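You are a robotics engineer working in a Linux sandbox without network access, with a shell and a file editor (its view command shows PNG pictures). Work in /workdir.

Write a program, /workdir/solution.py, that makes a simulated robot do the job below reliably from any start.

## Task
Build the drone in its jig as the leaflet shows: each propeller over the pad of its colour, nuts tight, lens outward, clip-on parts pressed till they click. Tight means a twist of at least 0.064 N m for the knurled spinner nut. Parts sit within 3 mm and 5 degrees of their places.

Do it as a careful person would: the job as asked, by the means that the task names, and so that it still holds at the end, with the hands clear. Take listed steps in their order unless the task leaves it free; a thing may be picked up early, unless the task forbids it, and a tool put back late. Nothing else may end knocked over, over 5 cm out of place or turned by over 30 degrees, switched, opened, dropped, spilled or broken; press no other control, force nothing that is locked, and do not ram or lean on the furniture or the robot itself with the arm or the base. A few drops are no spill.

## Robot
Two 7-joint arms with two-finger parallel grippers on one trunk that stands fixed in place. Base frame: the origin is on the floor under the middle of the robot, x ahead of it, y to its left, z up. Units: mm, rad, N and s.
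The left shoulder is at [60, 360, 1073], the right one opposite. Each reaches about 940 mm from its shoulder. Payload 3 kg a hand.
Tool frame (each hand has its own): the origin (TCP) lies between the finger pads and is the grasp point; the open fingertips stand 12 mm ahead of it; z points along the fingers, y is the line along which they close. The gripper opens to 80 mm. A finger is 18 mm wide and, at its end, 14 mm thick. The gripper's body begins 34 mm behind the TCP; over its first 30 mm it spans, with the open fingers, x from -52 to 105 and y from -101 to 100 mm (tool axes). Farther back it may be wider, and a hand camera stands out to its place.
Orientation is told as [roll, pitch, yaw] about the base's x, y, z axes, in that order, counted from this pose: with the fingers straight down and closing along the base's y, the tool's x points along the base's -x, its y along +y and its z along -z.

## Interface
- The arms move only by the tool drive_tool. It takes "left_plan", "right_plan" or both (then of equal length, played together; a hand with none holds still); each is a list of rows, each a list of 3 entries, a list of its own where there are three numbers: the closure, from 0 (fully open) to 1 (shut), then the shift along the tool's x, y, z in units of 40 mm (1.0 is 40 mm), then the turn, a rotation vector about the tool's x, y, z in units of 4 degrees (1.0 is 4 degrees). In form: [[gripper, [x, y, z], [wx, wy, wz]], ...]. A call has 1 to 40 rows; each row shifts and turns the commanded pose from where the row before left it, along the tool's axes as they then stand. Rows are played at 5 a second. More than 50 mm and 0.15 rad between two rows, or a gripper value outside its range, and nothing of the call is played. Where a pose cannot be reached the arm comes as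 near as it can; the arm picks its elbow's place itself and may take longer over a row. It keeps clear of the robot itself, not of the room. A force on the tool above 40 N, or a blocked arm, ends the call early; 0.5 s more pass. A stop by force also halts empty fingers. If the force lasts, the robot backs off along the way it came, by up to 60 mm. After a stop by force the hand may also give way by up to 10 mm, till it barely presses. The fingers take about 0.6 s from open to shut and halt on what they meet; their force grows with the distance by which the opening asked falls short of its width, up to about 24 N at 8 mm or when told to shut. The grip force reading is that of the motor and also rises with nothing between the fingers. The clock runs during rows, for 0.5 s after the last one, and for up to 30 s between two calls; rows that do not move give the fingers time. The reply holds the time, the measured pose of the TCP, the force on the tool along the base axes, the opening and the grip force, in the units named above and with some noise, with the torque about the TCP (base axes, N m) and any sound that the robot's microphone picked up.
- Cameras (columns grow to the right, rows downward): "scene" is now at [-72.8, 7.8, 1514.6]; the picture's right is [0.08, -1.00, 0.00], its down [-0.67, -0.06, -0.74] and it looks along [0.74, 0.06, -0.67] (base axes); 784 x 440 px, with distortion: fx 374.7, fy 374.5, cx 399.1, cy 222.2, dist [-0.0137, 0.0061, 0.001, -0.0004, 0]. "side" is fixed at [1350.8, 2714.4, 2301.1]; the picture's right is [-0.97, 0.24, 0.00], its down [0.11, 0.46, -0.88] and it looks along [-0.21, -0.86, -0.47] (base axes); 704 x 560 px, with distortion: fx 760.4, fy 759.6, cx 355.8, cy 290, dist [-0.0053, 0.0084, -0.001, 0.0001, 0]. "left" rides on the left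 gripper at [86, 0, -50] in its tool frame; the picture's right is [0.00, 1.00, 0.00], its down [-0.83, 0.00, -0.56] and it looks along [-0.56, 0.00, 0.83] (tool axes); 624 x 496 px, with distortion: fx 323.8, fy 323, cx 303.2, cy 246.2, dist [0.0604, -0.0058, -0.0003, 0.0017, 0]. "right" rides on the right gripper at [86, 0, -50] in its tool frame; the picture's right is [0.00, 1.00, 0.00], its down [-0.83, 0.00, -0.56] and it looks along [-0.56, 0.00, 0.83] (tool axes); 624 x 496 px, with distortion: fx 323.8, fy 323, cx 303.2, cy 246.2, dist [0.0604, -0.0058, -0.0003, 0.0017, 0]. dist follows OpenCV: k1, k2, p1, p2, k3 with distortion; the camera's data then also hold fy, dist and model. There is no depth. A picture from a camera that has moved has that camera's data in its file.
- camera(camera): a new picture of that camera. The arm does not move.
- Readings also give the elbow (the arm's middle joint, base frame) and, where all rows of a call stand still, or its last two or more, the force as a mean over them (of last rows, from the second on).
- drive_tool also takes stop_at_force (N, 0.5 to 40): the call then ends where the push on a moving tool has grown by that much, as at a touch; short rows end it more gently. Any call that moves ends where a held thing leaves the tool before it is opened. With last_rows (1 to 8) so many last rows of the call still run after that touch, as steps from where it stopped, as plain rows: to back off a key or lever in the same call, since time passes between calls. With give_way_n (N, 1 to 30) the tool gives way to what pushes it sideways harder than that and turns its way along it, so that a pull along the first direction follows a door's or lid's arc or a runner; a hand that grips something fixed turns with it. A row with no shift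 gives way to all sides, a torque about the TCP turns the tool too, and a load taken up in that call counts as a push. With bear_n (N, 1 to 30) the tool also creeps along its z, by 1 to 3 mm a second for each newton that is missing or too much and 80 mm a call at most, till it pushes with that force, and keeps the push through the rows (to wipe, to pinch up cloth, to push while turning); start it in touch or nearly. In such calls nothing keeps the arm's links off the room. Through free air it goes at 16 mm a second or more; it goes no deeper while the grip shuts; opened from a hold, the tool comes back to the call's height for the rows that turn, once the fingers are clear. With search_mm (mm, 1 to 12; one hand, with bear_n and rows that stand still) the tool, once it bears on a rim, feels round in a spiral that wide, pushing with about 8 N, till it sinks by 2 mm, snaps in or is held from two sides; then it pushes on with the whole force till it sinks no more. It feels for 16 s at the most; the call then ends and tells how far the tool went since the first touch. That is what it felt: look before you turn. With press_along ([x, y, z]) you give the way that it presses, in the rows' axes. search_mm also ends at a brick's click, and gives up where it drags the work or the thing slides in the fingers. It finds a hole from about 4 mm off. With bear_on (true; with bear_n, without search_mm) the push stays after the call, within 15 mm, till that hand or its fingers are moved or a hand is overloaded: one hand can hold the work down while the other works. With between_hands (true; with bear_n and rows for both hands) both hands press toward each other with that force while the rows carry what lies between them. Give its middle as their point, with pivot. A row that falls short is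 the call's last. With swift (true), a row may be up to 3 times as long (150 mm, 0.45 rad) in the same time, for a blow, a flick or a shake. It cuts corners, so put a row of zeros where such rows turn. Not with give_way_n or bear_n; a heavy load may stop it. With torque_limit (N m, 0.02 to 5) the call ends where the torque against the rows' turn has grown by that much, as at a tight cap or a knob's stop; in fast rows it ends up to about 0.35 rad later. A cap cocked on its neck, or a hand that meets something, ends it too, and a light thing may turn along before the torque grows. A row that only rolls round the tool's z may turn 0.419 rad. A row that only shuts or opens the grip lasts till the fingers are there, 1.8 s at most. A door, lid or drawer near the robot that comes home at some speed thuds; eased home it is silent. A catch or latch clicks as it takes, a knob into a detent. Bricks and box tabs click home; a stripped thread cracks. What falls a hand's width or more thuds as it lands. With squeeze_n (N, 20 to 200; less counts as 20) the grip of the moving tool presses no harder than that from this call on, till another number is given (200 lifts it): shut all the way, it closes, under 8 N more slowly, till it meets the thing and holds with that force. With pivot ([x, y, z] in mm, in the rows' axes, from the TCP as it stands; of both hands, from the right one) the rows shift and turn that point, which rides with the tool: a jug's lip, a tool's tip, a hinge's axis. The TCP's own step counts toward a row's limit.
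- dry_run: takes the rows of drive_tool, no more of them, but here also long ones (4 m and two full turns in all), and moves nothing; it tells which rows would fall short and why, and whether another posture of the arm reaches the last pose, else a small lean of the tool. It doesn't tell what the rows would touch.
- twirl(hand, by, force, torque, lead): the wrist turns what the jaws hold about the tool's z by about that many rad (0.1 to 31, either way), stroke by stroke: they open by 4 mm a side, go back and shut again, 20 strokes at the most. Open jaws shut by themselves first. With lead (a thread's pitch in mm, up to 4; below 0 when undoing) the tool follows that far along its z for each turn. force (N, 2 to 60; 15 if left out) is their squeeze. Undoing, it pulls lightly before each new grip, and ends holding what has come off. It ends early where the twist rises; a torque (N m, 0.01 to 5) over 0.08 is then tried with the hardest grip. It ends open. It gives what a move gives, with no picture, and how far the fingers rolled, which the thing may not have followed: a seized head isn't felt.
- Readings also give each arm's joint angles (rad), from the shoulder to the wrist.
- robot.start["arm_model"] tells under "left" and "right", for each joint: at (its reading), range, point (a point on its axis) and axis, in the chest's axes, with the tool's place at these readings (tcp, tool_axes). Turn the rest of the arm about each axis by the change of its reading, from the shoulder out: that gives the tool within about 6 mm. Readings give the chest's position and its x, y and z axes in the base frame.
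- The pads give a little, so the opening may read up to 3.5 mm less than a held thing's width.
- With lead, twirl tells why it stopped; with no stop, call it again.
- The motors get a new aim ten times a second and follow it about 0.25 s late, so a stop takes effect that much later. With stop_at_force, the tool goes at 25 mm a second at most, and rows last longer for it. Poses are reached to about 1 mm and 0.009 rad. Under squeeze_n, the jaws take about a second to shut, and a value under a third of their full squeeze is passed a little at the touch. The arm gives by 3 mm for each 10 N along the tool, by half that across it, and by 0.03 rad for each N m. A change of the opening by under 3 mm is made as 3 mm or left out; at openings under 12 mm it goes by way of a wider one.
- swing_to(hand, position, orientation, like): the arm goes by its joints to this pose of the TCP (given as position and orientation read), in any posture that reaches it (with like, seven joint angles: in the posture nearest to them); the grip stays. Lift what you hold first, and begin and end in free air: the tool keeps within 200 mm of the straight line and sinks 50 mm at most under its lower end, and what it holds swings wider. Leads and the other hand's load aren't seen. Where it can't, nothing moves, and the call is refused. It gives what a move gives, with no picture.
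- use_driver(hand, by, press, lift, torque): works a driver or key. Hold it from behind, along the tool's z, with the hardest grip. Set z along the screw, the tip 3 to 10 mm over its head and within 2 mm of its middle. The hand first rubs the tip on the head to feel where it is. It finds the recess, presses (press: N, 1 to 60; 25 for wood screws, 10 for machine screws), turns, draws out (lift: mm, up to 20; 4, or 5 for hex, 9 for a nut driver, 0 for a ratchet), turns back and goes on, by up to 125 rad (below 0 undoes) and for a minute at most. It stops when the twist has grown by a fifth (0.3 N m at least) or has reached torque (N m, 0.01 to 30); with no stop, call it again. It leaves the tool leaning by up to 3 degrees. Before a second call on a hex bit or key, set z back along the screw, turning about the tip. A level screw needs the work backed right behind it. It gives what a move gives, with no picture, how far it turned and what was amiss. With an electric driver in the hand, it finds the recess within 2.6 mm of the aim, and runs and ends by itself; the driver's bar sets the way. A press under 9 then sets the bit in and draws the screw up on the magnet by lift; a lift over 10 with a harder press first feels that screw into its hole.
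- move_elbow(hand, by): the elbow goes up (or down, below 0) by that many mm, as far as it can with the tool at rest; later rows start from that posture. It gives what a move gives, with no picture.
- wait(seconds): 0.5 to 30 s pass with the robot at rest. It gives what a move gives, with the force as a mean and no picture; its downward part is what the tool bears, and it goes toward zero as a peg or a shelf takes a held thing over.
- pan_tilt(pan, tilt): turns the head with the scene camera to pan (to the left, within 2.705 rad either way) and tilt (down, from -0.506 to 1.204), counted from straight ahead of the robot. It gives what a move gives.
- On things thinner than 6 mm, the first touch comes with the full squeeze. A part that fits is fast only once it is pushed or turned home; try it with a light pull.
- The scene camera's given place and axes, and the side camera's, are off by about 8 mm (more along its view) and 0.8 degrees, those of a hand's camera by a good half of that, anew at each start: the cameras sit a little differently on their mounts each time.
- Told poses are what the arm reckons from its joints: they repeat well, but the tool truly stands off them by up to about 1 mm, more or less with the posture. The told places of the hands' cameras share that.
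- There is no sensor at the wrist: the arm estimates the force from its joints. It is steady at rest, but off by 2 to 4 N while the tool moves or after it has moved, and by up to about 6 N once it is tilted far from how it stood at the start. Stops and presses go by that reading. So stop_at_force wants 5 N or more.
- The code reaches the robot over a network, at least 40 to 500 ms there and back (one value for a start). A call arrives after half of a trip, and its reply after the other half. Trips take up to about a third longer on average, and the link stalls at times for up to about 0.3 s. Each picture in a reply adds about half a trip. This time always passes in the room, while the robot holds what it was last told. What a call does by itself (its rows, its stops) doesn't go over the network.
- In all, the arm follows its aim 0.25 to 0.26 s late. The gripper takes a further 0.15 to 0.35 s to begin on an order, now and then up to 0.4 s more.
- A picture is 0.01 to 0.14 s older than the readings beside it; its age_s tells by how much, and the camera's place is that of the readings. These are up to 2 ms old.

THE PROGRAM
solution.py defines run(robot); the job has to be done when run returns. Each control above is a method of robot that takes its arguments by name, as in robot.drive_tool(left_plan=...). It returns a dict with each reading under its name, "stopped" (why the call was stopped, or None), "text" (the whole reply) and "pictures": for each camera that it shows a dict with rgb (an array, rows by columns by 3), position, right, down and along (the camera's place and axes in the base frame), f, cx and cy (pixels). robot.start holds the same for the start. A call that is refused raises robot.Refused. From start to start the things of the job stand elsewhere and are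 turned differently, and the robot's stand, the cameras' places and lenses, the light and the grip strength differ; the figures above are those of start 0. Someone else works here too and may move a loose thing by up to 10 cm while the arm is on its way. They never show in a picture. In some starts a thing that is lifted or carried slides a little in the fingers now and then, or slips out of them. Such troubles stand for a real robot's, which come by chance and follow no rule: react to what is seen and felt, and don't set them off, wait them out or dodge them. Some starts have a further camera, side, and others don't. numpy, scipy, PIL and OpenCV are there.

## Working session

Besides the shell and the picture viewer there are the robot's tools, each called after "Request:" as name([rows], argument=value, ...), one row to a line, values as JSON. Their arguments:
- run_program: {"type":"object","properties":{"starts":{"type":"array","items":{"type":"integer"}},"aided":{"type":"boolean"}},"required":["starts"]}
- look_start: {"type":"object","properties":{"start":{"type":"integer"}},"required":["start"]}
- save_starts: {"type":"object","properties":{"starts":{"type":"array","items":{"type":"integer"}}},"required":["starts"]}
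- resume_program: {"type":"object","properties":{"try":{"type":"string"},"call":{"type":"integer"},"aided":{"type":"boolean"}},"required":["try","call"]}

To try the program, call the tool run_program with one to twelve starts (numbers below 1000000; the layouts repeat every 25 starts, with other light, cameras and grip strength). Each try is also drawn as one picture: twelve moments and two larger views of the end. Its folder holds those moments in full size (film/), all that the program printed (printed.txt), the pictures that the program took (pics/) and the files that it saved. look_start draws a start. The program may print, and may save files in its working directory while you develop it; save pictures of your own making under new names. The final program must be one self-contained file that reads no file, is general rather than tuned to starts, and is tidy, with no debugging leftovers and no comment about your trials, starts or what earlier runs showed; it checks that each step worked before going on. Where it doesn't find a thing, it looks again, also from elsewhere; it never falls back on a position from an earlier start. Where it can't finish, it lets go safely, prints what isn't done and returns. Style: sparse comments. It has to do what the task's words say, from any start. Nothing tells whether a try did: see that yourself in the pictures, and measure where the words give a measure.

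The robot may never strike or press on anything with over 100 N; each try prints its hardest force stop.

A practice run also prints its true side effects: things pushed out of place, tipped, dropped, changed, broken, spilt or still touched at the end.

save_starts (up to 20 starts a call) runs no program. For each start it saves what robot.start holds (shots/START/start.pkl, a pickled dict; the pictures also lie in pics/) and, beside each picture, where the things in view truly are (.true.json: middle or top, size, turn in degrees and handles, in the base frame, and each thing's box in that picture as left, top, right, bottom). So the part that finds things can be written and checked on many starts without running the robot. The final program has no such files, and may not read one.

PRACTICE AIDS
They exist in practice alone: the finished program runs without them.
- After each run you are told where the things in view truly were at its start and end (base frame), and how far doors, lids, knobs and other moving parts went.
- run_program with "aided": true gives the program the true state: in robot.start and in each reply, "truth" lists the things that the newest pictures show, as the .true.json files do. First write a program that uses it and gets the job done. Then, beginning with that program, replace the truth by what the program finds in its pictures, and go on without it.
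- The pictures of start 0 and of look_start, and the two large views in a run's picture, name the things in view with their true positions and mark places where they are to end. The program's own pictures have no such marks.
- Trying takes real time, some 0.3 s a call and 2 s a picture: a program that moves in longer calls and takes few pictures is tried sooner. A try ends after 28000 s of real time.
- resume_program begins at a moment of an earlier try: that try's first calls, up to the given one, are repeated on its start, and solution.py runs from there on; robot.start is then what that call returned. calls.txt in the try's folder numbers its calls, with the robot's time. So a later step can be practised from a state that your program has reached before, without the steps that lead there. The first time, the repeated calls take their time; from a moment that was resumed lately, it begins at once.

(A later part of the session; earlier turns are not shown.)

```bash
cd /workdir; cat src/f_bench.py
```

```text
# ---------------------------------------------------------------- the bench

MATS = [(-90, 265), (60, 265), (-90, -265), (60, -265)]
ELSEWHERE = [(-170, 0), (-180, 170), (-180, -170), (0, 150), (0, -150), (150, 0), (-180, 380), (-180, -380),
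             (0, 410), (0, -410), (170, 330), (170, -330)]
SURE, LIKELY, FAINT = 0.4, 0.25, 0.14


def rests_of(part):
    """Of the turns in which a part looks the same, the one nearest to its place in the drone is taken."""
    return [turn(z=angle) for angle in span(part.period / 2, np.clip(300 / part.shape.radius, 5, 15))]


class Bench:
    """What is known to stand on the bench, and moves and looks that keep clear of it."""

    def __init__(self, robot):
        self.robot, self.arms = robot, [Arm(robot, "left"), Arm(robot, "right")]
        self.frame = self.leaflet = None
        self.loose, self.mistaken, self.pins, self.clues = [], [], [], []
        self.built, self.clicked = {}, set()

    def bodies(self, *without):
        """All that stands on the bench, less the given things and steps."""
        return ([(FRAME, self.frame), (JIG, self.frame), (LEAFLET, self.leaflet)] + [(PIN, pose) for pose in self.pins]
                + [(PARTS[step.kind].shape, self.frame @ pose) for step, pose in self.built.items() if step not in without]
                + [(thing.part.shape, thing.pose) for thing in self.loose if thing not in without])

    def relief(self, *without):
        return Relief(self.frame, self.bodies(*without))

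    def other(self, arm):
        return self.arms[self.arms[0] is arm]

    def travel(self, arm, goal):
        """Up, across and down, as low as clears everything."""
        relief, points = self.relief(), finger_points(0, arm.width)
        if arm.load:
            points = np.vstack([points, apply(inv(arm.load.hold), arm.load.thing.part.shape.points[::3])])
        for height in self.frame[2, 3] + np.arange(0, 320, 12):
            poses = arm.route(*(raised(pose, max(height - pose[2, 3], 0)) for pose in (arm.aim, goal)))
            hand = hand_points(poses, Posture(arm.sign, poses).joints)
            if min(relief.gap(placed(poses, points), 12).min(), relief.gap(hand, 20).min()) > 12:
                break
        arm.move(poses[0], *poses, poses[-1], *np.linspace(poses[-1], goal, int(distance(poses[-1], goal) / 20) + 2)[1:])

    def park(self, arm):
        home = shift(430, 480 * arm.sign, 1020) @ lean(40 * arm.sign, 0)
        if distance(arm.aim, home) > 20:
            self.travel(arm, home)

    def look_at(self, arm, point, reach, azimuths=ROUND[::2]):
        """A picture with the point in its middle, this far from the camera."""
        ahead = apply(arm.mount, reach * Z)
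        poses = np.array([shift(*point) @ lean(azimuth, tilt) @ shift(*-ahead) for azimuth in azimuths for tilt in TILTS[:6]])
        rolling = abs(Posture(arm.sign, poses).roll - Posture(arm.sign, arm.aim[None]).roll)
        cost = effort(arm, self.relief(), poses, finger_points(0, arm.width + 20)) + 0.02 * rolling
        if cost.min() > STRAINED:
            return None
        self.travel(arm, poses[cost.argmin()])
        return arm.look()

    def find_jig(self):
        """Finds the frame and the leaflet from high up, looking round if need be."""
        views = []
        for arm in self.arms:
            view = arm.look()
            arm.mount = fit_fingers(view)
            views.append(view.remounted(arm.mount))
        frames = [find_frame(view) for view in views]
        for (x, y, azimuth), arm in itertools.product([(560, 160, 160), (420, 200, 180), (560, 300, 215)], self.arms):
            if any(frame is not None for frame in frames):
                break
            arm.move(*arm.route(arm.aim, shift(x, y * arm.sign, 1090) @ lean(azimuth * arm.sign, 0)))
            views.append(arm.look())
            frames.append(find_frame(views[-1]))
        self.frame = next((levelled(frame) for frame in frames if frame is not None), None)
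        if self.frame is None:
            raise Trouble("the frame is nowhere to be seen")
        self.leaflet = find_leaflet(views, self.frame)
        if self.leaflet is None:
            self.leaflet = shift(z=1e4)

    def get_bearings(self):
        """Learns how each camera sits on its hand from views of the frame."""
        self.find_jig()
        for arm in reversed(self.arms):
            self.park(self.other(arm))
            views = [self.look_at(arm, self.frame[:3, 3], 230, arm.sign * (middle + span(20, 10))) for middle in (180, 115, 50, -15)]
            views = [view for view in views if view]
            self.frame, _ = locate(views[0], FRAME, [self.frame], [], grid(span(16, 2), span(16, 2), span(16, 4)),
                                   [3, 3, 5, 0.1, 0.1, 2], 1.6)
            arm.mount, frame, share = calibrate(views, arm.mount, self.frame)
            if share < 0.4:
                raise Trouble(f"the {arm.side} camera's views of the frame do not agree")
            self.frame = levelled(frame)

    def missing(self):
        wanted = Counter(step.kind for step in STEPS if step not in self.built)
        wanted.subtract(thing.kind for thing in self.loose + [arm.load.thing for arm in self.arms if arm.load])
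        return +wanted

    def candidates(self, view, kinds):
        """Things of these kinds that the picture may show where nothing is known to stand."""
        bodies, found = [body for body in self.bodies() if body[0] is not PIN], []
        relief = Relief(self.frame, bodies)
        places = apply(shift(*self.frame[:3, 3]), grid(span(330, 2.5), span(560, 2.5), [MAT]))
        places = places[np.linalg.norm(places - view.camera[:3, 3], axis=1) < 330]
        places = places[relief.height(relief.cells(places), 4) < places[:, 2] - 1]
        for kind in kinds:
            part = PARTS[kind]
            found += [Thing(kind, pose, score) for score, pose
                      in search(view, part.shape, rests_of(part), places + (part.pin or 0) * Z, bodies) if score > FAINT]
        return found

    def enlist(self, candidates, least):
        """Takes the best candidates for the parts that are missing."""
        for thing in sorted(candidates, key=lambda thing: -thing.score):
            taken = any(distance(thing.pose, other.pose) < 20 for other in self.loose)
            doubted = any(distance(thing.pose, other.pose) < 8 and other.kind == thing.kind for other in self.mistaken)
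            if thing.score > (SURE if doubted else least) and thing.kind in self.missing() and not taken:
                self.loose.append(thing)
                self.pins = [pin for pin in self.pins if distance(pin, thing.pose) > 12]

    def survey(self):
        """Looks round till every part that is still to be fitted has been found."""
        found, spots = [], MATS + ELSEWHERE
        clues, self.clues = [apply(inv(self.frame), clue)[:2] for clue in self.clues], []
        if clues:
            spots = clues + sorted(spots, key=lambda spot: np.linalg.norm(spot - clues[0]))
        for count, (x, y) in enumerate(spots, 1):
            if not self.missing():
                return
            arm = self.arms[int(y < 0)]
            self.park(self.other(arm))
            view = self.look_at(arm, apply(self.frame, (x, y, MAT)), 240)
            if view:
                found += self.candidates(view, self.missing())
                self.enlist(found, SURE if count < len(MATS) else LIKELY)
        self.enlist(found, FAINT)

    def follow(self, view, thing):
        """Brings a loose thing's pose up to date from a close picture; one that has gone is forgotten."""
        poses = [thing.pose @ turn(z=angle) for angle in (span(8, 4) if thing.part.period else [0])]
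        pose, score = locate(view, thing.part.shape, poses, self.bodies(thing), grid(span(7, 1), span(7, 1), [0]),
                             [2, 2, 0.7, 0.1, 0.1, 3], 1.6)
        if score < FAINT:
            self.loose.remove(thing)
            self.mistaken.append(thing)
            self.clues.append(thing.pose[:3, 3])
        else:
            thing.pose, thing.score = levelled(pose), score

    def in_plain_sight(self, view, thing):
        return (distance(view.camera, thing.pose) < 220
                and view.outline(thing.part.shape, thing.pose, self.bodies(thing), 12)[2] > 0.85)

    def follow_frame(self, view, *held):
        """Brings the frame's pose up to date from it and its motors."""
        motors = [step for step in MOTORS if step in self.built]

        def scene(numbers):
            frame = nudge_about(self.frame, numbers)
            around = [(FRAME, frame), *held] + [(PARTS[step.kind].shape, frame @ pose) for step, pose in self.built.items()]
            return [(view, FRAME, frame, around[1:])] + [(view, PARTS["motor"].shape, frame @ step.seat, around) for step in motors]

        offsets = grid(span(6, 0.75), span(6, 0.75), [0])
        rough = offsets[sum(sweep(*sight, offsets, 2.0) for sight in scene(np.zeros(6))).argmax()]
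        fits = [refine(scene, [2, 2, 0.7, 0.05, 0.05, 0.4], (6, 4, 3, 2), start) for start in (0, [*rough, 0, 0, 0])]
        numbers, share = max(fits, key=lambda fit: fit[1])
        if share < 0.3:
            raise Trouble("the frame does not show where it was")
        self.frame = levelled(nudge_about(self.frame, numbers))

    def follow_load(self, view, load):
        """Fits the held part, which may have slid down or swung about the pads, and returns its pose."""
        shape, others, expected = load.thing.part.shape, self.bodies(), view.tool @ inv(load.gripped)
        pads = shift(*apply(view.tool, PAD_MIDDLE * Z)) @ turn(z=np.degrees(np.arctan2(view.tool[1, 0], view.tool[0, 0])))
        spins = "propeller" in load.thing.kind
        spread = np.array([1.5, 0.6, 1.5, 0.5, 2, 8 if spins else 1.5])

        def moved(numbers):
            return pads @ nudge(numbers) @ inv(pads) @ expected

        offsets, guesses = grid(span(5, 1), span(1, 1), np.arange(-9, 4)), []
        for swing, spin in itertools.product(span(16, 8), span(18, 6) if spins else [0]):
            numbers = np.c_[offsets, np.tile([0, swing, spin], (len(offsets), 1))]
            scores = sweep(view, shape, moved([0, 0, 0, 0, swing, spin]), others, offsets @ pads[:3, :3].T, 2.0, 100)
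            scores *= 1 - 0.02 * np.linalg.norm(numbers / spread, axis=1)
            guesses.append((scores.max(), numbers[scores.argmax()]))
        fits = [refine(lambda numbers: [(view, shape, moved(numbers), others)], np.hypot(spread, start / 2), start=start)
                for start in (np.zeros(6), max(guesses, key=lambda pair: pair[0])[1])]
        numbers, share = max(fits, key=lambda fit: fit[1] - 0.03 * np.linalg.norm(fit[0] / spread))
        if share > 0.3:
            load.hold = inv(moved(numbers)) @ view.tool
        return view.tool @ inv(load.hold)

    def gauge(self, view, step):
        """How far a fitted part stands over its seat; one that is not there is struck off."""
        self.follow_frame(view)
        part, expected = PARTS[step.kind], self.built[step]
        seated = self.frame @ step.seat @ turn(z=yaw_of(expected))
        poses = [seated @ turn(z=angle) for angle in (span(90, 4) if step.spins and part.period else [0])]
        play = 0.15 if step.spins else 0.5
        pose, score = locate(view, part.shape, poses, self.bodies(step), grid([0], [0], np.arange(0, step.entry + 1, 0.5)),
                             [play, play, 3, 0.3, 0.3, 2], 1.4)
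        if score < FAINT:
            del self.built[step]
            raise Trouble(f"the {step.name} is not on its seat")
        self.built[step] = inv(self.frame) @ levelled(pose)
        return (self.built[step] - step.seat)[2, 3]
```

```bash
cd /workdir; cat src/g_job.py
```

```text
# ---------------------------------------------------------------- the job

SPARE_PLACES = [(-160, 0), (-175, -60), (-175, 60), (-215, 0), (-220, -110), (-220, 110)]
ATTEMPTS, MOST_PUSH, MOST_TURNS = 6, 32, 13
EASY, DETOUR = 23, 10


class Job(Bench):
    def plan(self, things, targets, costs, spins, *without):
        carries = [plan_carry(self.arms, thing, self.relief(thing, *without), targets, costs, spins) for thing in things]
        return min(carries, key=lambda carry: carry.cost)

    def seat_targets(self, step):
        """The poses that the part may take on its seat, and a cost for each: blades are best set crosswise,
        but not where they would overhang parts that are still to be fetched."""
        angles = np.array(ROUND if step.spins else [0])
        targets, costs = np.array([self.frame @ step.seat @ turn(z=angle) for angle in angles]), np.zeros(len(angles))
        if "propeller" in step.kind:
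            askew, tips = abs(wrap(angles, 180)), placed(targets, np.array([(0, 60, 0), (0, -60, 0)]))
            costs += 0.02 * askew + 2 * (askew > 0)
            for thing in self.loose:
                costs += 0.15 * np.maximum(105 - np.linalg.norm(tips[..., :2] - thing.pose[:2, 3], axis=2).min(1), 0)
        return targets, costs - costs.min()

    def spare_targets(self, thing):
        """Poses on the bare table in front of the jig, and a cost for each."""
        relief, targets = self.relief(thing), []
        for place, angle in itertools.product(SPARE_PLACES, ROUND[::2]):
            pose = self.frame @ shift(*place, TABLE) @ turn(z=angle)
            if relief.gap(apply(pose, thing.part.shape.points), 20) > -1:
                targets.append(pose)
        if not targets:
            raise Trouble("there is no room on the table")
        return np.array(targets), 0.05 * np.array([distance(target, targets[0]) for target in targets])

    def plan_aside(self, thing, *without):
        return self.plan([thing], *self.spare_targets(thing), not thing.part.period, *without)

    def plan_way(self, step, things, *without):
        """The cost of getting one of the things to the step's seat, the first carry, and whether that ends there:
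        where no hand suits both ends, the part goes by way of the table."""
        goal = *self.seat_targets(step), step.spins
        direct = self.plan(things, *goal, *without)
        if direct.cost > EASY:
            aside = min((self.plan_aside(thing, *without) for thing in things), key=lambda carry: carry.cost)
            if aside.arm:
                onward = self.plan([Thing(step.kind, aside.target)], *goal, aside.thing, *without)
                if max(aside.cost, onward.cost) + DETOUR < direct.cost:
                    return max(aside.cost, onward.cost) + DETOUR, aside, False
        return direct.cost, direct, True

    def fetch(self, step):
        """Takes the step's part, after moving to the table what is in the way, and returns the arm that holds it."""
        for _ in range(4):
            self.survey()
            things = [thing for thing in self.loose if thing.kind == step.kind]
            if not things:
                raise Trouble(f"no {step.kind} is to be seen")
            cost, carry, direct = self.plan_way(step, things)
            for other in self.loose:
                if cost > EASY and other not in things and distance(other.pose, (carry.thing or things[0]).pose) < 130:
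                    aside = self.plan_aside(other)
                    detour = max(aside.cost, self.plan_way(step, things, other)[0]) + DETOUR
                    if detour < cost:
                        cost, carry, direct = detour, aside, False
            if not carry.arm:
                break
            self.take(carry)
            if direct:
                return carry.arm
            self.set_aside(carry.arm)
        raise Trouble(f"the {step.kind} is out of reach")

    def take(self, carry):
        arm, thing, planned = carry.arm, carry.thing, carry.thing.pose
        clear = thing.part.height + 27 - carry.grasp[2, 3]
        self.park(self.other(arm))
        arm.grip(carry.grip.opening)
        self.travel(arm, raised(thing.pose @ carry.grasp, clear))
        for _ in range(3):
            view, before = arm.look(), thing.pose
            for other in list(self.loose):
                if other is thing or self.in_plain_sight(view, other):
                    self.follow(view, other)
            if thing not in self.loose or distance(thing.pose, planned) > 12:
                raise Trouble(f"the {thing.kind} is not where it was")
            arm.move(raised(thing.pose @ carry.grasp, clear))
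            if distance(thing.pose, before) < 3:
                break
        if not arm.push(thing.pose @ carry.grasp, 8, stop_at_force=14):
            raise Trouble(f"the fingers met something at the {thing.kind}")
        arm.grip(0)
        if not -4 < arm.width - carry.grip.width < 2.5:
            raise Trouble(f"the fingers shut to {arm.width:.0f} mm on the {thing.kind}")
        self.loose.remove(thing)
        if thing.part.pin is not None and thing.pose[2, 3] > self.frame[2, 3] + (MAT + TABLE) / 2:
            self.pins.append(shift(*thing.pose[:2, 3], self.frame[2, 3] + MAT))
        arm.load = carry
        arm.move(raised(arm.aim, 22), step=12)

    def lower(self, arm, goal):
        """Straight down to the goal in short steps; tells whether nothing held the tool up."""
        drop = arm.aim[2, 3] - goal[2, 3]
        for height in np.linspace(drop, 0, int(drop / 8) + 2)[1:]:
            if not arm.push(raised(goal, height), 4) or arm.lag > 3.5:
                arm.relax()
                return False
        return True

    def let_go(self, arm):
        load, arm.load = arm.load, None
        arm.grip(load.grip.opening)
        arm.move(raised(arm.aim, load.thing.part.height + 27 - load.hold[2, 3]), step=15)

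    def set_aside(self, arm):
        load = arm.load
        targets, costs = self.spare_targets(load.thing)
        fingers = finger_points(load.grip.width, load.grip.opening)
        target = targets[(np.minimum(effort(arm, self.relief(), targets @ load.hold, fingers), 1e3) + costs).argmin()]
        self.travel(arm, raised(target @ load.hold, 16))
        self.follow_load(arm.look(), load)
        arm.move(raised(target @ load.hold, 7), step=10)
        self.lower(arm, raised(target @ load.hold, -1))
        arm.relax()
        self.let_go(arm)
        load.thing.pose = target
        self.loose.append(load.thing)
        self.follow(arm.look(), load.thing)

    def sight_load(self, arm):
        """Looks at the held part and the frame together and returns the part's pose in the frame's axes."""
        view = arm.look()
        if not arm.holds:
            raise Trouble(f"the {arm.load.thing.kind} has slipped out")
        pose = self.follow_load(view, arm.load)
        self.follow_frame(view, (arm.load.thing.part.shape, pose))
        return inv(self.frame) @ pose

    def line_up(self, arm, step):
        """Brings the held part over its seat and returns the pose that it is to take there."""
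        load, fingers = arm.load, finger_points(arm.load.grip.width, arm.load.grip.opening)
        for _ in range(4):
            targets, costs = self.seat_targets(step)
            costs = costs + effort(arm, self.relief(), targets @ load.hold, fingers)
            costs += 0.05 * abs(wrap([yaw_of(target) - yaw_of(load.target) for target in targets]))
            if np.isinf(costs.min()):
                raise Trouble(f"the {step.kind} sits badly in the fingers")
            load.target = targets[costs.argmin()]
            seat = inv(self.frame) @ load.target
            self.travel(arm, raised(load.target @ load.hold, step.entry + 12))
            pose = self.sight_load(arm)
            if np.linalg.norm((pose - seat)[:2, 3]) < 3 and np.linalg.norm(turn_between(pose, seat)) < 4:
                break
        return seat

    def fit(self, step):
        """Carries the part to its seat, lowers it on its guides and clicks it home if it clips on."""
        arm, part = self.fetch(step), PARTS[step.kind]
        most = max(part.proud + 1.5, 3)
        for miss in [(0, 0), (0, 0), (1.5, 0), (-1.5, 0), (0, 1.5), (0, -1.5)]:
            seat = self.line_up(arm, step)
            goal, clicks = shift(*miss) @ self.frame @ seat @ arm.load.hold, arm.clicks
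            arm.move(raised(goal, step.entry + 4), step=10)
            self.lower(arm, raised(goal, max(part.proud - 1.5, 0.3)))
            if arm.clicks > clicks or (arm.pose - goal)[2, 3] < most or (self.sight_load(arm) - seat)[2, 3] < most:
                break
            arm.move(raised(goal, step.entry + 12), step=12)
        else:
            raise Trouble(f"the {step.name} does not go on")
        if part.clicks:
            self.press(arm, step, clicks)
        self.built[step] = seat
        self.let_go(arm)
        self.gauge(arm.look(), step)

    def press(self, arm, step, clicks):
        """Pushes down harder and harder till there are more clicks than this, giving way to the side."""
        helper = self.other(arm) if step.kind == "antenna" else None
        if helper:
            self.hold_down(helper)
        start, idle = arm.pose[2, 3], arm.read("ft_force")
        for _ in range(20):
            force = arm.read("ft_force") - idle
            if arm.clicks > clicks or force[2] > MOST_PUSH or start - arm.pose[2, 3] > PARTS[step.kind].proud + 4:
                break
            if not arm.push(shift(*0.15 * force[:2], -2) @ arm.aim):
                break
        if arm.clicks > clicks:
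            self.clicked.add(step)
        arm.relax()
        if helper:
            helper.relax()
            helper.grip(helper.width + 13)
            helper.move(raised(helper.aim, 26), step=15)
            self.park(helper)

    def hold_down(self, arm):
        """This arm grips a near nut, so that the frame can't tip under the other's push on its tail."""
        grip, ways = PARTS["nut"].grips[0], []
        for step in NUTS[2:]:
            poses = np.array([self.frame @ step.seat @ turn(z=azimuth) @ pinch(grip.floors[0] + 1, tilt)
                              for azimuth in ROUND for tilt in TILTS])
            costs = effort(arm, self.relief(step), poses, finger_points(grip.width, grip.opening))
            free = costs < STRAINED
            ways += zip(costs[free], separation(arm, poses[free], self.other(arm)), poses[free])
        _, gap, pose = min(ways, key=lambda way: way[0] + 600 / max(way[1], 1), default=(0, 0, None))
        if gap < 8:
            raise Trouble("there is no room to hold the frame down")
        arm.grip(grip.opening)
        self.travel(arm, raised(pose, 26))
        arm.move(pose, step=10)
        arm.grip(0)
        arm.push(raised(arm.aim, -2))

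    def press_home(self, step):
        """Shut fingertips finish what the grip could not."""
        top = self.frame @ self.built[step] @ shift(z=PARTS[step.kind].height)
        poses = np.array([top @ lean(azimuth, tilt) @ shift(8 * (tilt > 0), 0, -FINGERTIP)
                          for azimuth in ROUND for tilt in TILTS])
        costs = np.array([effort(arm, self.relief(step), poses, finger_points(0, 0)) for arm in self.arms])
        side, best = np.unravel_index((costs + 0.6 * np.tile(TILTS, len(ROUND))).argmin(), costs.shape)
        if costs[side, best] > STRAINED:
            raise Trouble(f"there is no room to press on the {step.name}")
        arm = self.arms[side]
        self.park(self.other(arm))
        arm.grip(0)
        self.travel(arm, raised(poses[best], 12))
        arm.push(poses[best])
        self.press(arm, step, arm.clicks)
        arm.move(raised(arm.aim, 20), step=15)
        arm.grip(50)
        if self.gauge(arm.look(), step) > 0.9 and step not in self.clicked:
            raise Trouble(f"the {step.name} does not go home")

    def align(self, step):
        """Turns a propeller's blades crosswise, as the leaflet draws them."""
        for _ in range(4):
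            askew = wrap(yaw_of(self.built[step]), 180)
            if abs(askew) < 2.5:
                return
            for angle in (-askew, 180 * np.sign(askew) - askew):
                arm, poses = plan_sweep(self.arms, self.relief(step), self.frame @ self.built[step], angle)
                if arm:
                    break
            else:
                return
            self.park(self.other(arm))
            arm.grip(0)
            self.travel(arm, raised(poses[0], 24))
            arm.move(poses[0], step=10)
            arm.drive(arm.rows(poses[1:-2], 6) + arm.rows(poses[-2:], 1.5), stop_at_force=12)
            arm.move(poses[-3], raised(poses[-3], 40), step=15)
            arm.grip(60)
            self.gauge(arm.look(), step)

    def tighten(self, step):
        """Turns the nut stroke by stroke till the pictures show that a whole further turn sinks it no more."""
        self.install(step)
        self.align(PROPELLERS[NUTS.index(step)])
        grip = PARTS["nut"].grips[0]
        arm, tilt, azimuths = plan_strokes(self.arms, self.relief(step), self.frame @ step.seat, grip)
        stroke = azimuths[0] - azimuths[-1]

        def at(azimuth, rise):
            return self.frame @ step.seat @ turn(z=azimuth) @ pinch(grip.floors[0] + max(rise, 0), tilt)

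        self.park(self.other(arm))
        arm.grip(grip.opening)
        self.travel(arm, raised(at(azimuths[0], PARTS["nut"].proud), 24))
        rise = self.gauge(arm.look(), step)
        arm.move(at(azimuths[0], rise), step=8)
        rise, turned = self.gauge(arm.look(), step), 0
        needed = 360 * (rise / NUT_LEAD + 1)
        while True:
            before = rise
            for _ in range(int(np.ceil(400 / stroke))):
                press = 0.7 * (turned < 360)
                heights = rise - press - NUT_LEAD * (azimuths[0] - azimuths) / 360
                rows = arm.rows([at(azimuths[0], rise)]) + arm.jaw_row(0)
                rows += arm.rows([*map(at, azimuths[1:], heights[1:]), at(azimuths[-1], heights[-1])])
                rise, turned = rise - NUT_LEAD * stroke / 360, turned + stroke
                rows += arm.jaw_row(grip.opening) + arm.rows([at(azimuth, rise) for azimuth in azimuths[-2::-1]])
                if not arm.drive(rows):
                    raise Trouble(f"turning the {step.name} was stopped: {arm.reply['stopped']}")
                arm.aim = arm.pose
            rise = self.gauge(arm.look(), step)
            if turned > needed and rise < 1.2 and before - rise < 0.35:
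                break
            if turned > 360 * MOST_TURNS:
                raise Trouble(f"the {step.name} does not go down")
        arm.move(raised(arm.aim, 30), step=15)

    def install(self, step):
        if step not in self.built:
            self.fit(step)
        if PARTS[step.kind].clicks and step not in self.clicked:
            self.press_home(step)
        elif step.kind != "nut" and (self.built[step] - step.seat)[2, 3] > 2.5:
            self.press_home(step)

    def recover(self):
        """Frees both hands; a part that is still held is set down on the table."""
        for arm in self.arms:
            arm.aim = arm.pose
            if arm.load and not arm.holds:
                self.clues += [arm.pose[:3, 3], arm.load.thing.pose[:3, 3]]
                arm.load = None
            if not arm.load and arm.closure == 1:
                arm.grip(arm.width + 12)
            if arm.pose[2, 3] < self.frame[2, 3] + 100:
                arm.move(raised(arm.aim, 45), step=15)
        for arm in self.arms:
            if arm.load:
                self.park(self.other(arm))
                self.set_aside(arm)

    def persist(self, action, *arguments):
        for attempt in range(ATTEMPTS):
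            try:
                if attempt and self.frame is not None:
                    self.recover()
                return action(*arguments)
            except (Trouble, self.robot.Refused) as trouble:
                print(f"{trouble}.")
        raise Trouble("no try helped")


def run(robot):
    job = Job(robot)
    to_do = [(job.install, step) for step in STEPS]
    after_nuts = STEPS.index(NUTS[-1]) + 1
    to_do[after_nuts:after_nuts] = [(job.tighten, step) for step in NUTS]
    try:
        job.persist(job.get_bearings)
        while to_do:
            job.persist(*to_do[0])
            to_do.pop(0)
        print("The drone is built.")
    except Trouble:
        print("Not done:", ", ".join(f"{action.__name__} {step.name}" for action, step in to_do))
    with contextlib.suppress(Trouble):
        if job.frame is not None:
            job.persist(job.recover)
            for arm in job.arms:
                job.persist(job.park, arm)
```

```bash
cd /workdir; cat dev/debug.py dev/rl.py dev/lib.py dev/show.py dev/mk.sh dev/dims2.py dev/t1.py; ls runs; ls runs/018_start0 | head
```

```text
# ================================================================ development only
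import sys, pickle, time, base64, zlib, traceback, os
np.set_printoptions(precision=2, suppress=True, linewidth=200)
LOG = dict(looks=[], states=[]); COUNT = [0]; JOB = [None]; CLOCK = [0]
RESUME = None
STOP_AFTER = None
_print = print
OUT = sys.stdout if 'M0' in globals() else open('log.txt', 'w')
def say(*a): _print(f'[{COUNT[0]:4d} {CLOCK[0]:6.0f}]', *a, flush=True, file=OUT)
def print(*a):
    say('PRINT', *a)
    if OUT is not sys.stdout: _print(f'[{COUNT[0]}]', *a)
def six(a, b): return np.r_[(inv(a) @ b)[:3, 3], turn_between(a, b)]
def wsix(a, b): return np.r_[(b - a)[:3, 3], a[:3, :3] @ turn_between(a, b)]
def state(job):
    def carry(c): return c and dict(kind=c.thing.kind, pose=c.thing.pose, grip=c.thing.part.grips.index(c.grip), grasp=c.grasp, gripped=c.gripped, hold=c.hold, target=c.target)
    return dict(frame=job.frame, leaflet=job.leaflet, loose=[(t.kind, t.pose, t.score) for t in job.loose], pins=list(job.pins),
                built={s.name: p for s, p in job.built.items()}, clicked=[s.name for s in job.clicked],
                arms=[dict(mount=a.mount, closure=a.closure, aim=a.aim, load=carry(a.load)) for a in job.arms])
def restore(job, s):
    named = {st.name: st for st in STEPS}
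    job.frame, job.leaflet, job.pins = s['frame'], s['leaflet'], list(s['pins'])
    job.loose = [Thing(*t) for t in s['loose']]; job.built = {named[k]: p for k, p in s['built'].items()}; job.clicked = {named[k] for k in s['clicked']}
    for a, d in zip(job.arms, s['arms']):
        a.mount, a.closure, a.aim = d['mount'], d['closure'], d['aim']
        c = d['load']
        if c: t = Thing(c['kind'], c['pose']); a.load = Carry(0, a, t, t.part.grips[c['grip']], c['grasp'], c.get('gripped', c['hold']), c['hold'], c['target'])
class Proxy:
    def __init__(s, robot): s.r = robot; s.start = robot.start; s.Refused = robot.Refused
    def __getattr__(s, name):
        def call(**k):
            COUNT[0] += 1
            r = getattr(s.r, name)(**k); CLOCK[0] = r.get('clock', CLOCK[0])
            if r.get('stopped') or r.get('heard'): say('    !', name, r.get('stopped'), r.get('heard'))
            if name == 'camera':
                p = r['pictures'][k['camera']]; LOG['last'] = {a: b for a, b in p.items() if a != 'rgb'}
            elif name != 'dry_run': LOG['call'] = COUNT[0]
            return r
        return call
def wrap_method(cls, name, after=None, before=None):
    f = getattr(cls, name)
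    def g(self, *a, **k):
        pre = before(self, *a, **k) if before else None
        r = f(self, *a, **k)
        if after: after(self, pre, r, *a, **k)
        return r
    g.__name__ = name; setattr(cls, name, g)
LAST = {}
_refine, _locate = refine, locate
def refine(*a, **k):
    r = _refine(*a, **k); LAST['refine'] = r; LAST['shares'] = LAST.get('shares', [])[-1:] + [round(r[1], 2)]; return r
def locate(*a, **k):
    r = _locate(*a, **k); LAST['locate'] = r; return r
def posture(arm, T):
    p = Posture(arm.sign, T[None]); return f"az{np.degrees(np.arctan2(T[1, 0], T[0, 0])):.0f} t{180 - tilt_of(T):.0f} W{p.stretch[0]:.0f} b{p.bend[0]:.0f} r{p.roll[0]:.0f} s{p.twist[0]:.0f}"
def on_look(arm, pre, v):
    LOG['looks'].append(dict(call=COUNT[0], side=arm.side, tool=v.tool, width=arm.width, pic=LOG['last'], state=state(JOB[0]), why=traceback.extract_stack()[-3].name))
wrap_method(Arm, 'look', on_look)
wrap_method(Job, 'follow', lambda j, pre, r, v, t: (distance(v.tool, pre) < 75 or t not in j.loose or distance(pre, t.pose) > 3) and say('  follow', t.kind, pre[:3, 3], wsix(pre, LAST['locate'][0]), round(LAST['locate'][1], 2), '' if t in j.loose else 'GONE'), lambda j, v, t: t.pose)
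wrap_method(Job, 'follow_frame', lambda j, pre, r, *a: say('  frame', j.frame[:3, 3], round(yaw_of(j.frame), 2), LAST['shares'][-2:]))
wrap_method(Job, 'follow_load', lambda j, pre, r, *a: say('  load', wsix(a[0].tool @ inv(a[1].gripped), r), LAST['shares']))
wrap_method(Job, 'sight_load', lambda j, pre, r, a: say('  sight', wsix(inv(j.frame) @ a.load.target, r), 'F', a.read('ft_force'), 'w', a.width))
wrap_method(Job, 'gauge', lambda j, pre, r, v, s: say('  gauge', s.name, wsix(s.seat, j.built[s]), round(LAST['locate'][1], 2)))
wrap_method(Job, 'lower', lambda j, pre, r, a, g: say('  lower', r, 'off', (a.pose - g)[:3, 3], 'F', a.read('ft_force')))
wrap_method(Job, 'take', lambda j, pre, r, c: say('  took w', c.arm.width, 'grip', c.arm.read('grasp_force')), lambda j, c: say(' take', c.thing.kind, c.arm.side, f'cost {c.cost:.1f} w{c.grip.width}', c.thing.pose[:3, 3], posture(c.arm, c.thing.pose @ c.grasp), '->', posture(c.arm, c.target @ c.hold)))
wrap_method(Job, 'enlist', lambda j, pre, r, *a: say('  enlist', [(t.kind, round(float(t.score), 2)) for t in j.loose[pre:]], 'missing', dict(j.missing())), lambda j, *a: len(j.loose))
wrap_method(Job, 'hold_down', lambda j, pre, r, a: say('  hold_down', a.side, posture(a, a.pose), 'sep', separation(a, a.pose[None], j.other(a)), 'w', a.width, 'lag', round(a.lag, 1), a.read('ft_force')))
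wrap_method(Job, 'press_home', None, lambda j, s: say(' PRESS_HOME', s.name))
_sweep = plan_sweep
def plan_sweep(arms, relief, p, angle):
    r = _sweep(arms, relief, p, angle); say('  sweep', round(angle, 1), r[0] and (r[0].side, r[1][0][:3, 3], posture(r[0], r[1][0]), r[1][-1][:3, 3])); return r
wrap_method(Job, 'recover', None, lambda j: say(' RECOVER', [(a.side, a.pose[:3, 3], a.width, a.read('joint angles')) for a in j.arms]))
wrap_method(Job, 'get_bearings', lambda j, pre, r: say(' bearings', j.frame[:3, 3], [six(TOLD_CAMERA, a.mount) for a in j.arms], j.leaflet[:3, 3]))
PRESS = []
wrap_method(Arm, 'push', lambda a, pre, r, *b, **k: PRESS.append(f"{a.pose[2, 3]:.1f}/{a.read('ft_force')[2]:.0f}"))
wrap_method(Job, 'press', lambda j, pre, r, a, s, c: say('  press', s in j.clicked, ' '.join(PRESS)), lambda j, *a: PRESS.clear())
_strokes = plan_strokes
def plan_strokes(*a):
    r = _strokes(*a); say('  strokes', r[0].side, r[1], wrap(r[2][0]), r[2][0] - r[2][-1], len(r[2]) - 1); return r
SKIP = [None]
_persist = Job.persist
def persist(j, action, *a):
    if a and isinstance(a[0], Step):
        name = f'{action.__name__} {a[0].name}'
        if SKIP[0] and name != SKIP[0]: return
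        SKIP[0] = None
        if name == STOP_AFTER: raise SystemExit
        say('==', name, f'real {time.time() - LOG["t0"]:.0f} cpu {time.process_time():.0f}')
        LOG['states'].append(dict(call=LOG.get('call'), step=name, state=state(j)))
        pickle.dump(LOG, open('log.pkl', 'wb'))
    return _persist(j, action, *a)
Job.persist = persist
wrap_method(Job, '__init__', lambda j, *a: JOB.__setitem__(0, j))
_run = run
def run(robot):
    LOG['t0'] = time.time()
    if RESUME:
        s = pickle.loads(zlib.decompress(base64.b64decode(RESUME)))
        Job.get_bearings = lambda j: restore(j, s['state'])
        SKIP[0] = s['step']; COUNT[0] = s['call']
    try: _run(Proxy(robot))
    except SystemExit: pass
    except Exception: print(traceback.format_exc()[-1500:])
    finally:
        say('end', f'real {time.time() - LOG["t0"]:.0f} cpu {time.process_time():.0f}'); pickle.dump(LOG, open('log.pkl', 'wb'))
exec(open('/workdir/dev/lib.py').read())
import os
class FakeArm: pass
def runlog(run):
    L=pickle.load(open(f'/workdir/runs/{run}/log.pkl','rb'))
    fs=sorted((f for f in os.listdir(f'/workdir/runs/{run}/pics') if f.endswith('.png') and not f.startswith('000_')),key=lambda f:int(f.split('_')[0]))
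    # keep camera-call pictures only
    L['files']=fs
    return L
def view_of(run,look,L=None):
    for f in look.get('files',[]): pass
    rgb=cv2.imread(f"/workdir/runs/{run}/pics/{look['file']}")[:,:,::-1]
    a=look['state']['arms'][look['side']=='right']
    return View(dict(look['pic'],rgb=rgb),look['tool'],look['width'],a['mount'])
def looks(run):
    L=runlog(run); fs=L['files']
    pos={}
    for f in fs:
        j=json.load(open(f'/workdir/runs/{run}/pics/{f[:-4]}.json')); pos[f]=np.array(j['position'])
    k=0
    for l in L['looks']:
        while not (l['side'] in fs[k] and np.abs(pos[fs[k]]-np.array(l['pic']['position'])).max()<.11): k+=1
        l['file']=fs[k]; k+=1
    return L['looks']
class R0:
    start={f'{s}_{k}':v for s in('left','right') for k,v in dict(position=[0,0,0],orientation=[0,0,0],grip_width=80).items()}
def job_of(s):
    job=Job(R0); named={st.name:st for st in STEPS}
    job.frame,job.leaflet,job.pins=s['frame'],s['leaflet'],list(s['pins'])
    job.loose=[Thing(*t) for t in s['loose']]; job.built={named[k]:p for k,p in s['built'].items()}; job.clicked={named[k] for k in s['clicked']}
    for a,d in zip(job.arms,s['arms']):
        a.mount,a.closure,a.aim=d['mount'],d['closure'],d['aim']; c=d['load']
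        if c: t=Thing(c['kind'],c['pose']); a.load=Carry(0,a,t,t.part.grips[c['grip']],c['grasp'], c.get('gripped', c['hold']), c['hold'],c['target'])
    return job
import sys,pickle,json,glob,time,collections
np_src=''.join(open(f).read() for f in sorted(glob.glob('/workdir/src/*.py')))
exec(compile(np_src,'sol','exec'))
np.set_printoptions(precision=2,suppress=True,linewidth=170)
def draw(v,items,sc=1.5,col=None):
    im=cv2.resize(np.clip(v.rgb[:,:,::-1],0,255).astype(np.uint8),None,fx=sc,fy=sc,interpolation=cv2.INTER_CUBIC)
    for it in items:
        shape,pose,others=it[:3]
        m=Match(v,shape,pose,others,2); e=m.errors(v,pose); px=v.project(apply(pose,m.points))
        for p,ee,w in zip(px,e,m.weight):
            cv2.circle(im,tuple(np.round(((p+.5)*sc-.5)*8).astype(int).tolist()),6,(0,255,0) if abs(ee)<.7 and w>.15 else (0,0,255),-1,cv2.LINE_AA,3)
        if len(it)>3: cv2.putText(im,it[3],tuple((v.project(pose[:3,3])*sc+[8,-8]).astype(int).tolist()),0,.45,(255,0,255),1,cv2.LINE_AA)
    return im
def tile(ims,cols):
    ims=list(ims)
    while len(ims)%cols: ims.append(np.zeros_like(ims[0]))
    return np.vstack([np.hstack(ims[i:i+cols]) for i in range(0,len(ims),cols)])
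def six(a,b):
    d=inv(a)@b; return np.r_[d[:3,3],turn_between(a,b)]
KIND={'motor':'motor','propeller':'orange propeller','power board':'power board','flight board':'flight board','knurled spinner nut':'nut','nose camera':'nose camera','canopy':'canopy','flight battery':'battery','position puck':'puck','tail aerial':'antenna'}
def truth(n):
    out={}
    for f in glob.glob(f'/workdir/shots/{n}/pics/*.true.json'):
        for t in json.load(open(f))['things']: out[(t['name'],tuple(t['centre']))]=t
    return list(out.values())
def layout(n):
    out=[]
    for t in truth(n):
        P=shift(*t['centre'][:2],t['foot_top_z'][0]+.3)@turn(z=t['yaw']+90); k=KIND[t['name']]
        if k=='nose camera': P=P@shift(4.65)
        out.append([k,P])
    pr=sorted([o for o in out if 'prop' in o[0]],key=lambda o:o[1][0,3]); pr[1][0]=pr[2][0]='teal propeller'
    ref=[o[1] for o in out if o[0]=='flight board'][0]; R0=shift(819.5,-196.2,748.3)@turn(z=6.8)
    for k,p in (('battery',(904.5,-191.7)),('antenna',(887,-257)),('puck',(767.8,-264.9))):
        out.append([k,ref@inv(R0)@shift(*p,748.3)@turn(z=6.8)])
    return out
M0={'left': TOLD_CAMERA @ nudge([2.54, -2.18, 3.53, .15, -.06, .32]), 'right': TOLD_CAMERA @ nudge([4.6, 1.58, 1.0, .35, -.43, -.3])}
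def load(*runs):
    V={}
    for r in runs:
        for s in pickle.load(open(f'/workdir/runs/{r}/shots.pkl','rb')):
            v=View(s['pic'],s['last'][s['hand']+'_grip_width'],M0[s['hand']]); v.hand=s['hand']; v.last=s['last']; V[r[:3]+s['name']]=v
    return V
exec(open('/workdir/dev/rl.py').read())
# show.py run call call ... [-m]: pictures of looks (with the known bodies drawn if -m)
run=sys.argv[1]; calls=[int(a) for a in sys.argv[2:] if a[0]!='-']; ims=[]
L=looks(run)
for c in calls:
    l=min(L,key=lambda l:abs(l['call']-c)); v=view_of(run,l); items=[]
    if '-m' in sys.argv and l['state']['frame'] is not None:
        j=job_of(l['state']); a=j.arms[l['side']=='right']; B=j.bodies()
        if a.load: B.append((a.load.thing.part.shape,v.tool@inv(a.load.hold)))
        items=[(s,p,[b for b in B if b[1] is not p]) for s,p in B if s not in (LEAFLET,JIG)]
    sc=2 if len(calls)==1 else 1.5 if len(calls)<=4 else 1
    im=draw(v,items,sc); cv2.putText(im,f"{l['call']} {l['side']} {l['why']}",(5,20),0,.6,(255,0,255),2); ims.append(im)
cv2.imwrite('/workdir/v/a.png',tile(ims,1 if len(ims)==1 else 2 if len(ims)<=4 else 3))
#!/bin/bash
# mk.sh: debug build; mk.sh final: clean build
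cd /workdir; if [ "$1" = final ]; then cat src/*.py > solution.py; else cat src/*.py dev/debug.py $1 > solution.py; fi; python3 -m py_compile solution.py
exec(open('/workdir/dev/rl.py').read())
def corners(solids): return np.vstack([np.vstack(s[1]) for s in solids])
def fitdims(fn,P,S,sights,reaches=(4,3,2,2),spacing=1.5):
    """sights: [view,pose0,others,spread6]"""
    keys=list(S); P=dict(P); P0=dict(P); N=np.zeros((len(sights),6)); sp=np.r_[[S[k] for k in keys],np.concatenate([s[3] for s in sights])]
    for reach in reaches:
        sh=Shape(fn(P),spacing=spacing); M=[]
        for s,n in zip(sights,N):
            m=Match(s[0],sh,nudge_about(s[1],n),s[2],reach)
            m.index=cdist(m.points,sh.points).argmin(1) if len(m.points) else np.zeros(0,int); M.append(m)
        def err(Q,N,only=None):
            C=corners(fn(Q)) if Q is not None else None; out=[]
            for i,(m,s,n) in enumerate(zip(M,sights,N)):
                if C is not None:
                    e=sh.edges[m.index]; a=sh.along[m.index]; m.points=C[e[:,0]]*(1-a)+C[e[:,1]]*a
                out.append(m.errors(s[0],nudge_about(s[1],n)))
            return out
        J=[np.concatenate(err({**P,k:P[k]+.01},N)) for k in keys]; E=err(P,N); e=np.concatenate(E); J=[(j-e)/.01 for j in J]
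        off=np.r_[0,np.cumsum([len(x) for x in E])]
        D=[err(None,N+.01*d) for d in np.eye(6)]
        for i in range(len(sights)):
            for d in D:
                c=np.zeros(len(e)); c[off[i]:off[i+1]]=(d[i]-E[i])/.01; J.append(c)
        J=np.array(J).T; wt=np.concatenate([m.weight for m in M])
        x=np.r_[[P[k]-P0[k] for k in keys],N.ravel()]; st=0*x
        for sc in np.geomspace(reach/2,reach/5,6):
            w=.25*wt/(1+((e+J@st)/sc)**2)**2
            H=(J.T*w)@J+np.diag(sp**-2.); st=-np.linalg.solve(H,(J.T*w)@e+x/sp**2)
        for k,d in zip(keys,st): P[k]+=d
        N=N+st[len(keys):].reshape(-1,6); r=e+J@st
    sd=np.sqrt(np.diag(np.linalg.inv(H)))
    print('n',len(r),'inl',np.mean((abs(r)<1)*(wt>.15)).round(3),'med',np.median(abs(r[wt>.5])).round(3))
    print(', '.join(f'{k}={P[k]:.2f}({s:.2f})' for k,s in zip(keys,sd)))
    return P,N
def crop(v,sh,pose,oth,sc=3,size=(640,800),text=''):
    im=draw(v,[(sh,pose,oth)],sc); c=(v.project(apply(pose,sh.middle))*sc)
    im=cv2.getRectSubPix(im,size,(float(c[0]),float(c[1]))); cv2.putText(im,text,(5,22),0,.7,(255,0,255),2); return im
exec(open('/workdir/dev/dims2.py').read())
S=[]
for k in range(6):
    run=f'017_start{k}'; n=0; held=False
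    for l in looks(run):
        j=job_of(l['state']); a=j.arms[l['side']=='right']
        if a.load and a.load.thing.kind=='battery':
            if not held: v=view_of(run,l); S.append([v,v.tool@inv(a.load.grasp),[],np.array([.7,.7,.7,.3,1,.7])])
            held=True
        else:
            held=False
            for t in j.loose:
                if t.kind=='battery' and l['why']=='take' and n<3:
                    v=view_of(run,l)
                    if v.outline(t.part.shape,t.pose,j.bodies(t))[2]>.7 and distance(v.camera,t.pose)<160:
                        j.follow(v,t); S.append([v,t.pose,j.bodies(t),np.array([1,1,.5,.1,.1,1])]); n+=1
S=S[:60]; print(len(S))
def fn(P):
    L,W,H,c,x=P['L']/2,P['W']/2,P['H'],P['c'],P['x0']
    foot=rectangle(-L,L,-W,W)
    return [loft('yellow',[foot,foot,rectangle(c-L,L-c,c-W,W-c)],[0,H-c,H]),bore(P['r'],H)]+[loft('black',[rectangle(x,L+.02,-W-.02,W+.02),rectangle(x,L-c,c-W,W-c)],[H-c,H+.03],turn(z=s)) for s in (0,180)]
P=dict(L=59.7,W=33.,H=27.4,r=6.75,x0=20.6,c=.9)
P,N=fitdims(fn,P,dict(L=1,W=1,H=1,r=1,x0=.3,c=.3),S,(3,3,2,2,2))
print(N.std(0),N.mean(0))

sh=Shape(fn(P),'yellow')
cv2.imwrite('v/a.png',cv2.resize(tile([crop(s[0],sh,nudge_about(s[1],n),s[2]) for s,n in list(zip(S,N))[1::5][:10]],5),None,fx=.6,fy=.6,interpolation=cv2.INTER_AREA))
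003_start0
004_start0
005_start0
006_start0
007_start0
008_start0
009_start0
010_start0
011_start0
012_start0
013_start0
014_start0
015_start0
016_start1
016_start2
016_start3
016_start4
017_start0
017_start1
017_start2
017_start3
017_start4
017_start5
018_start0
018_start1
018_start2
018_start3
018_start4
018_start5
018_start6
018_start7
calls.txt
film
film.png
log.pkl
log.txt
pics
printed.txt
solution.py
```

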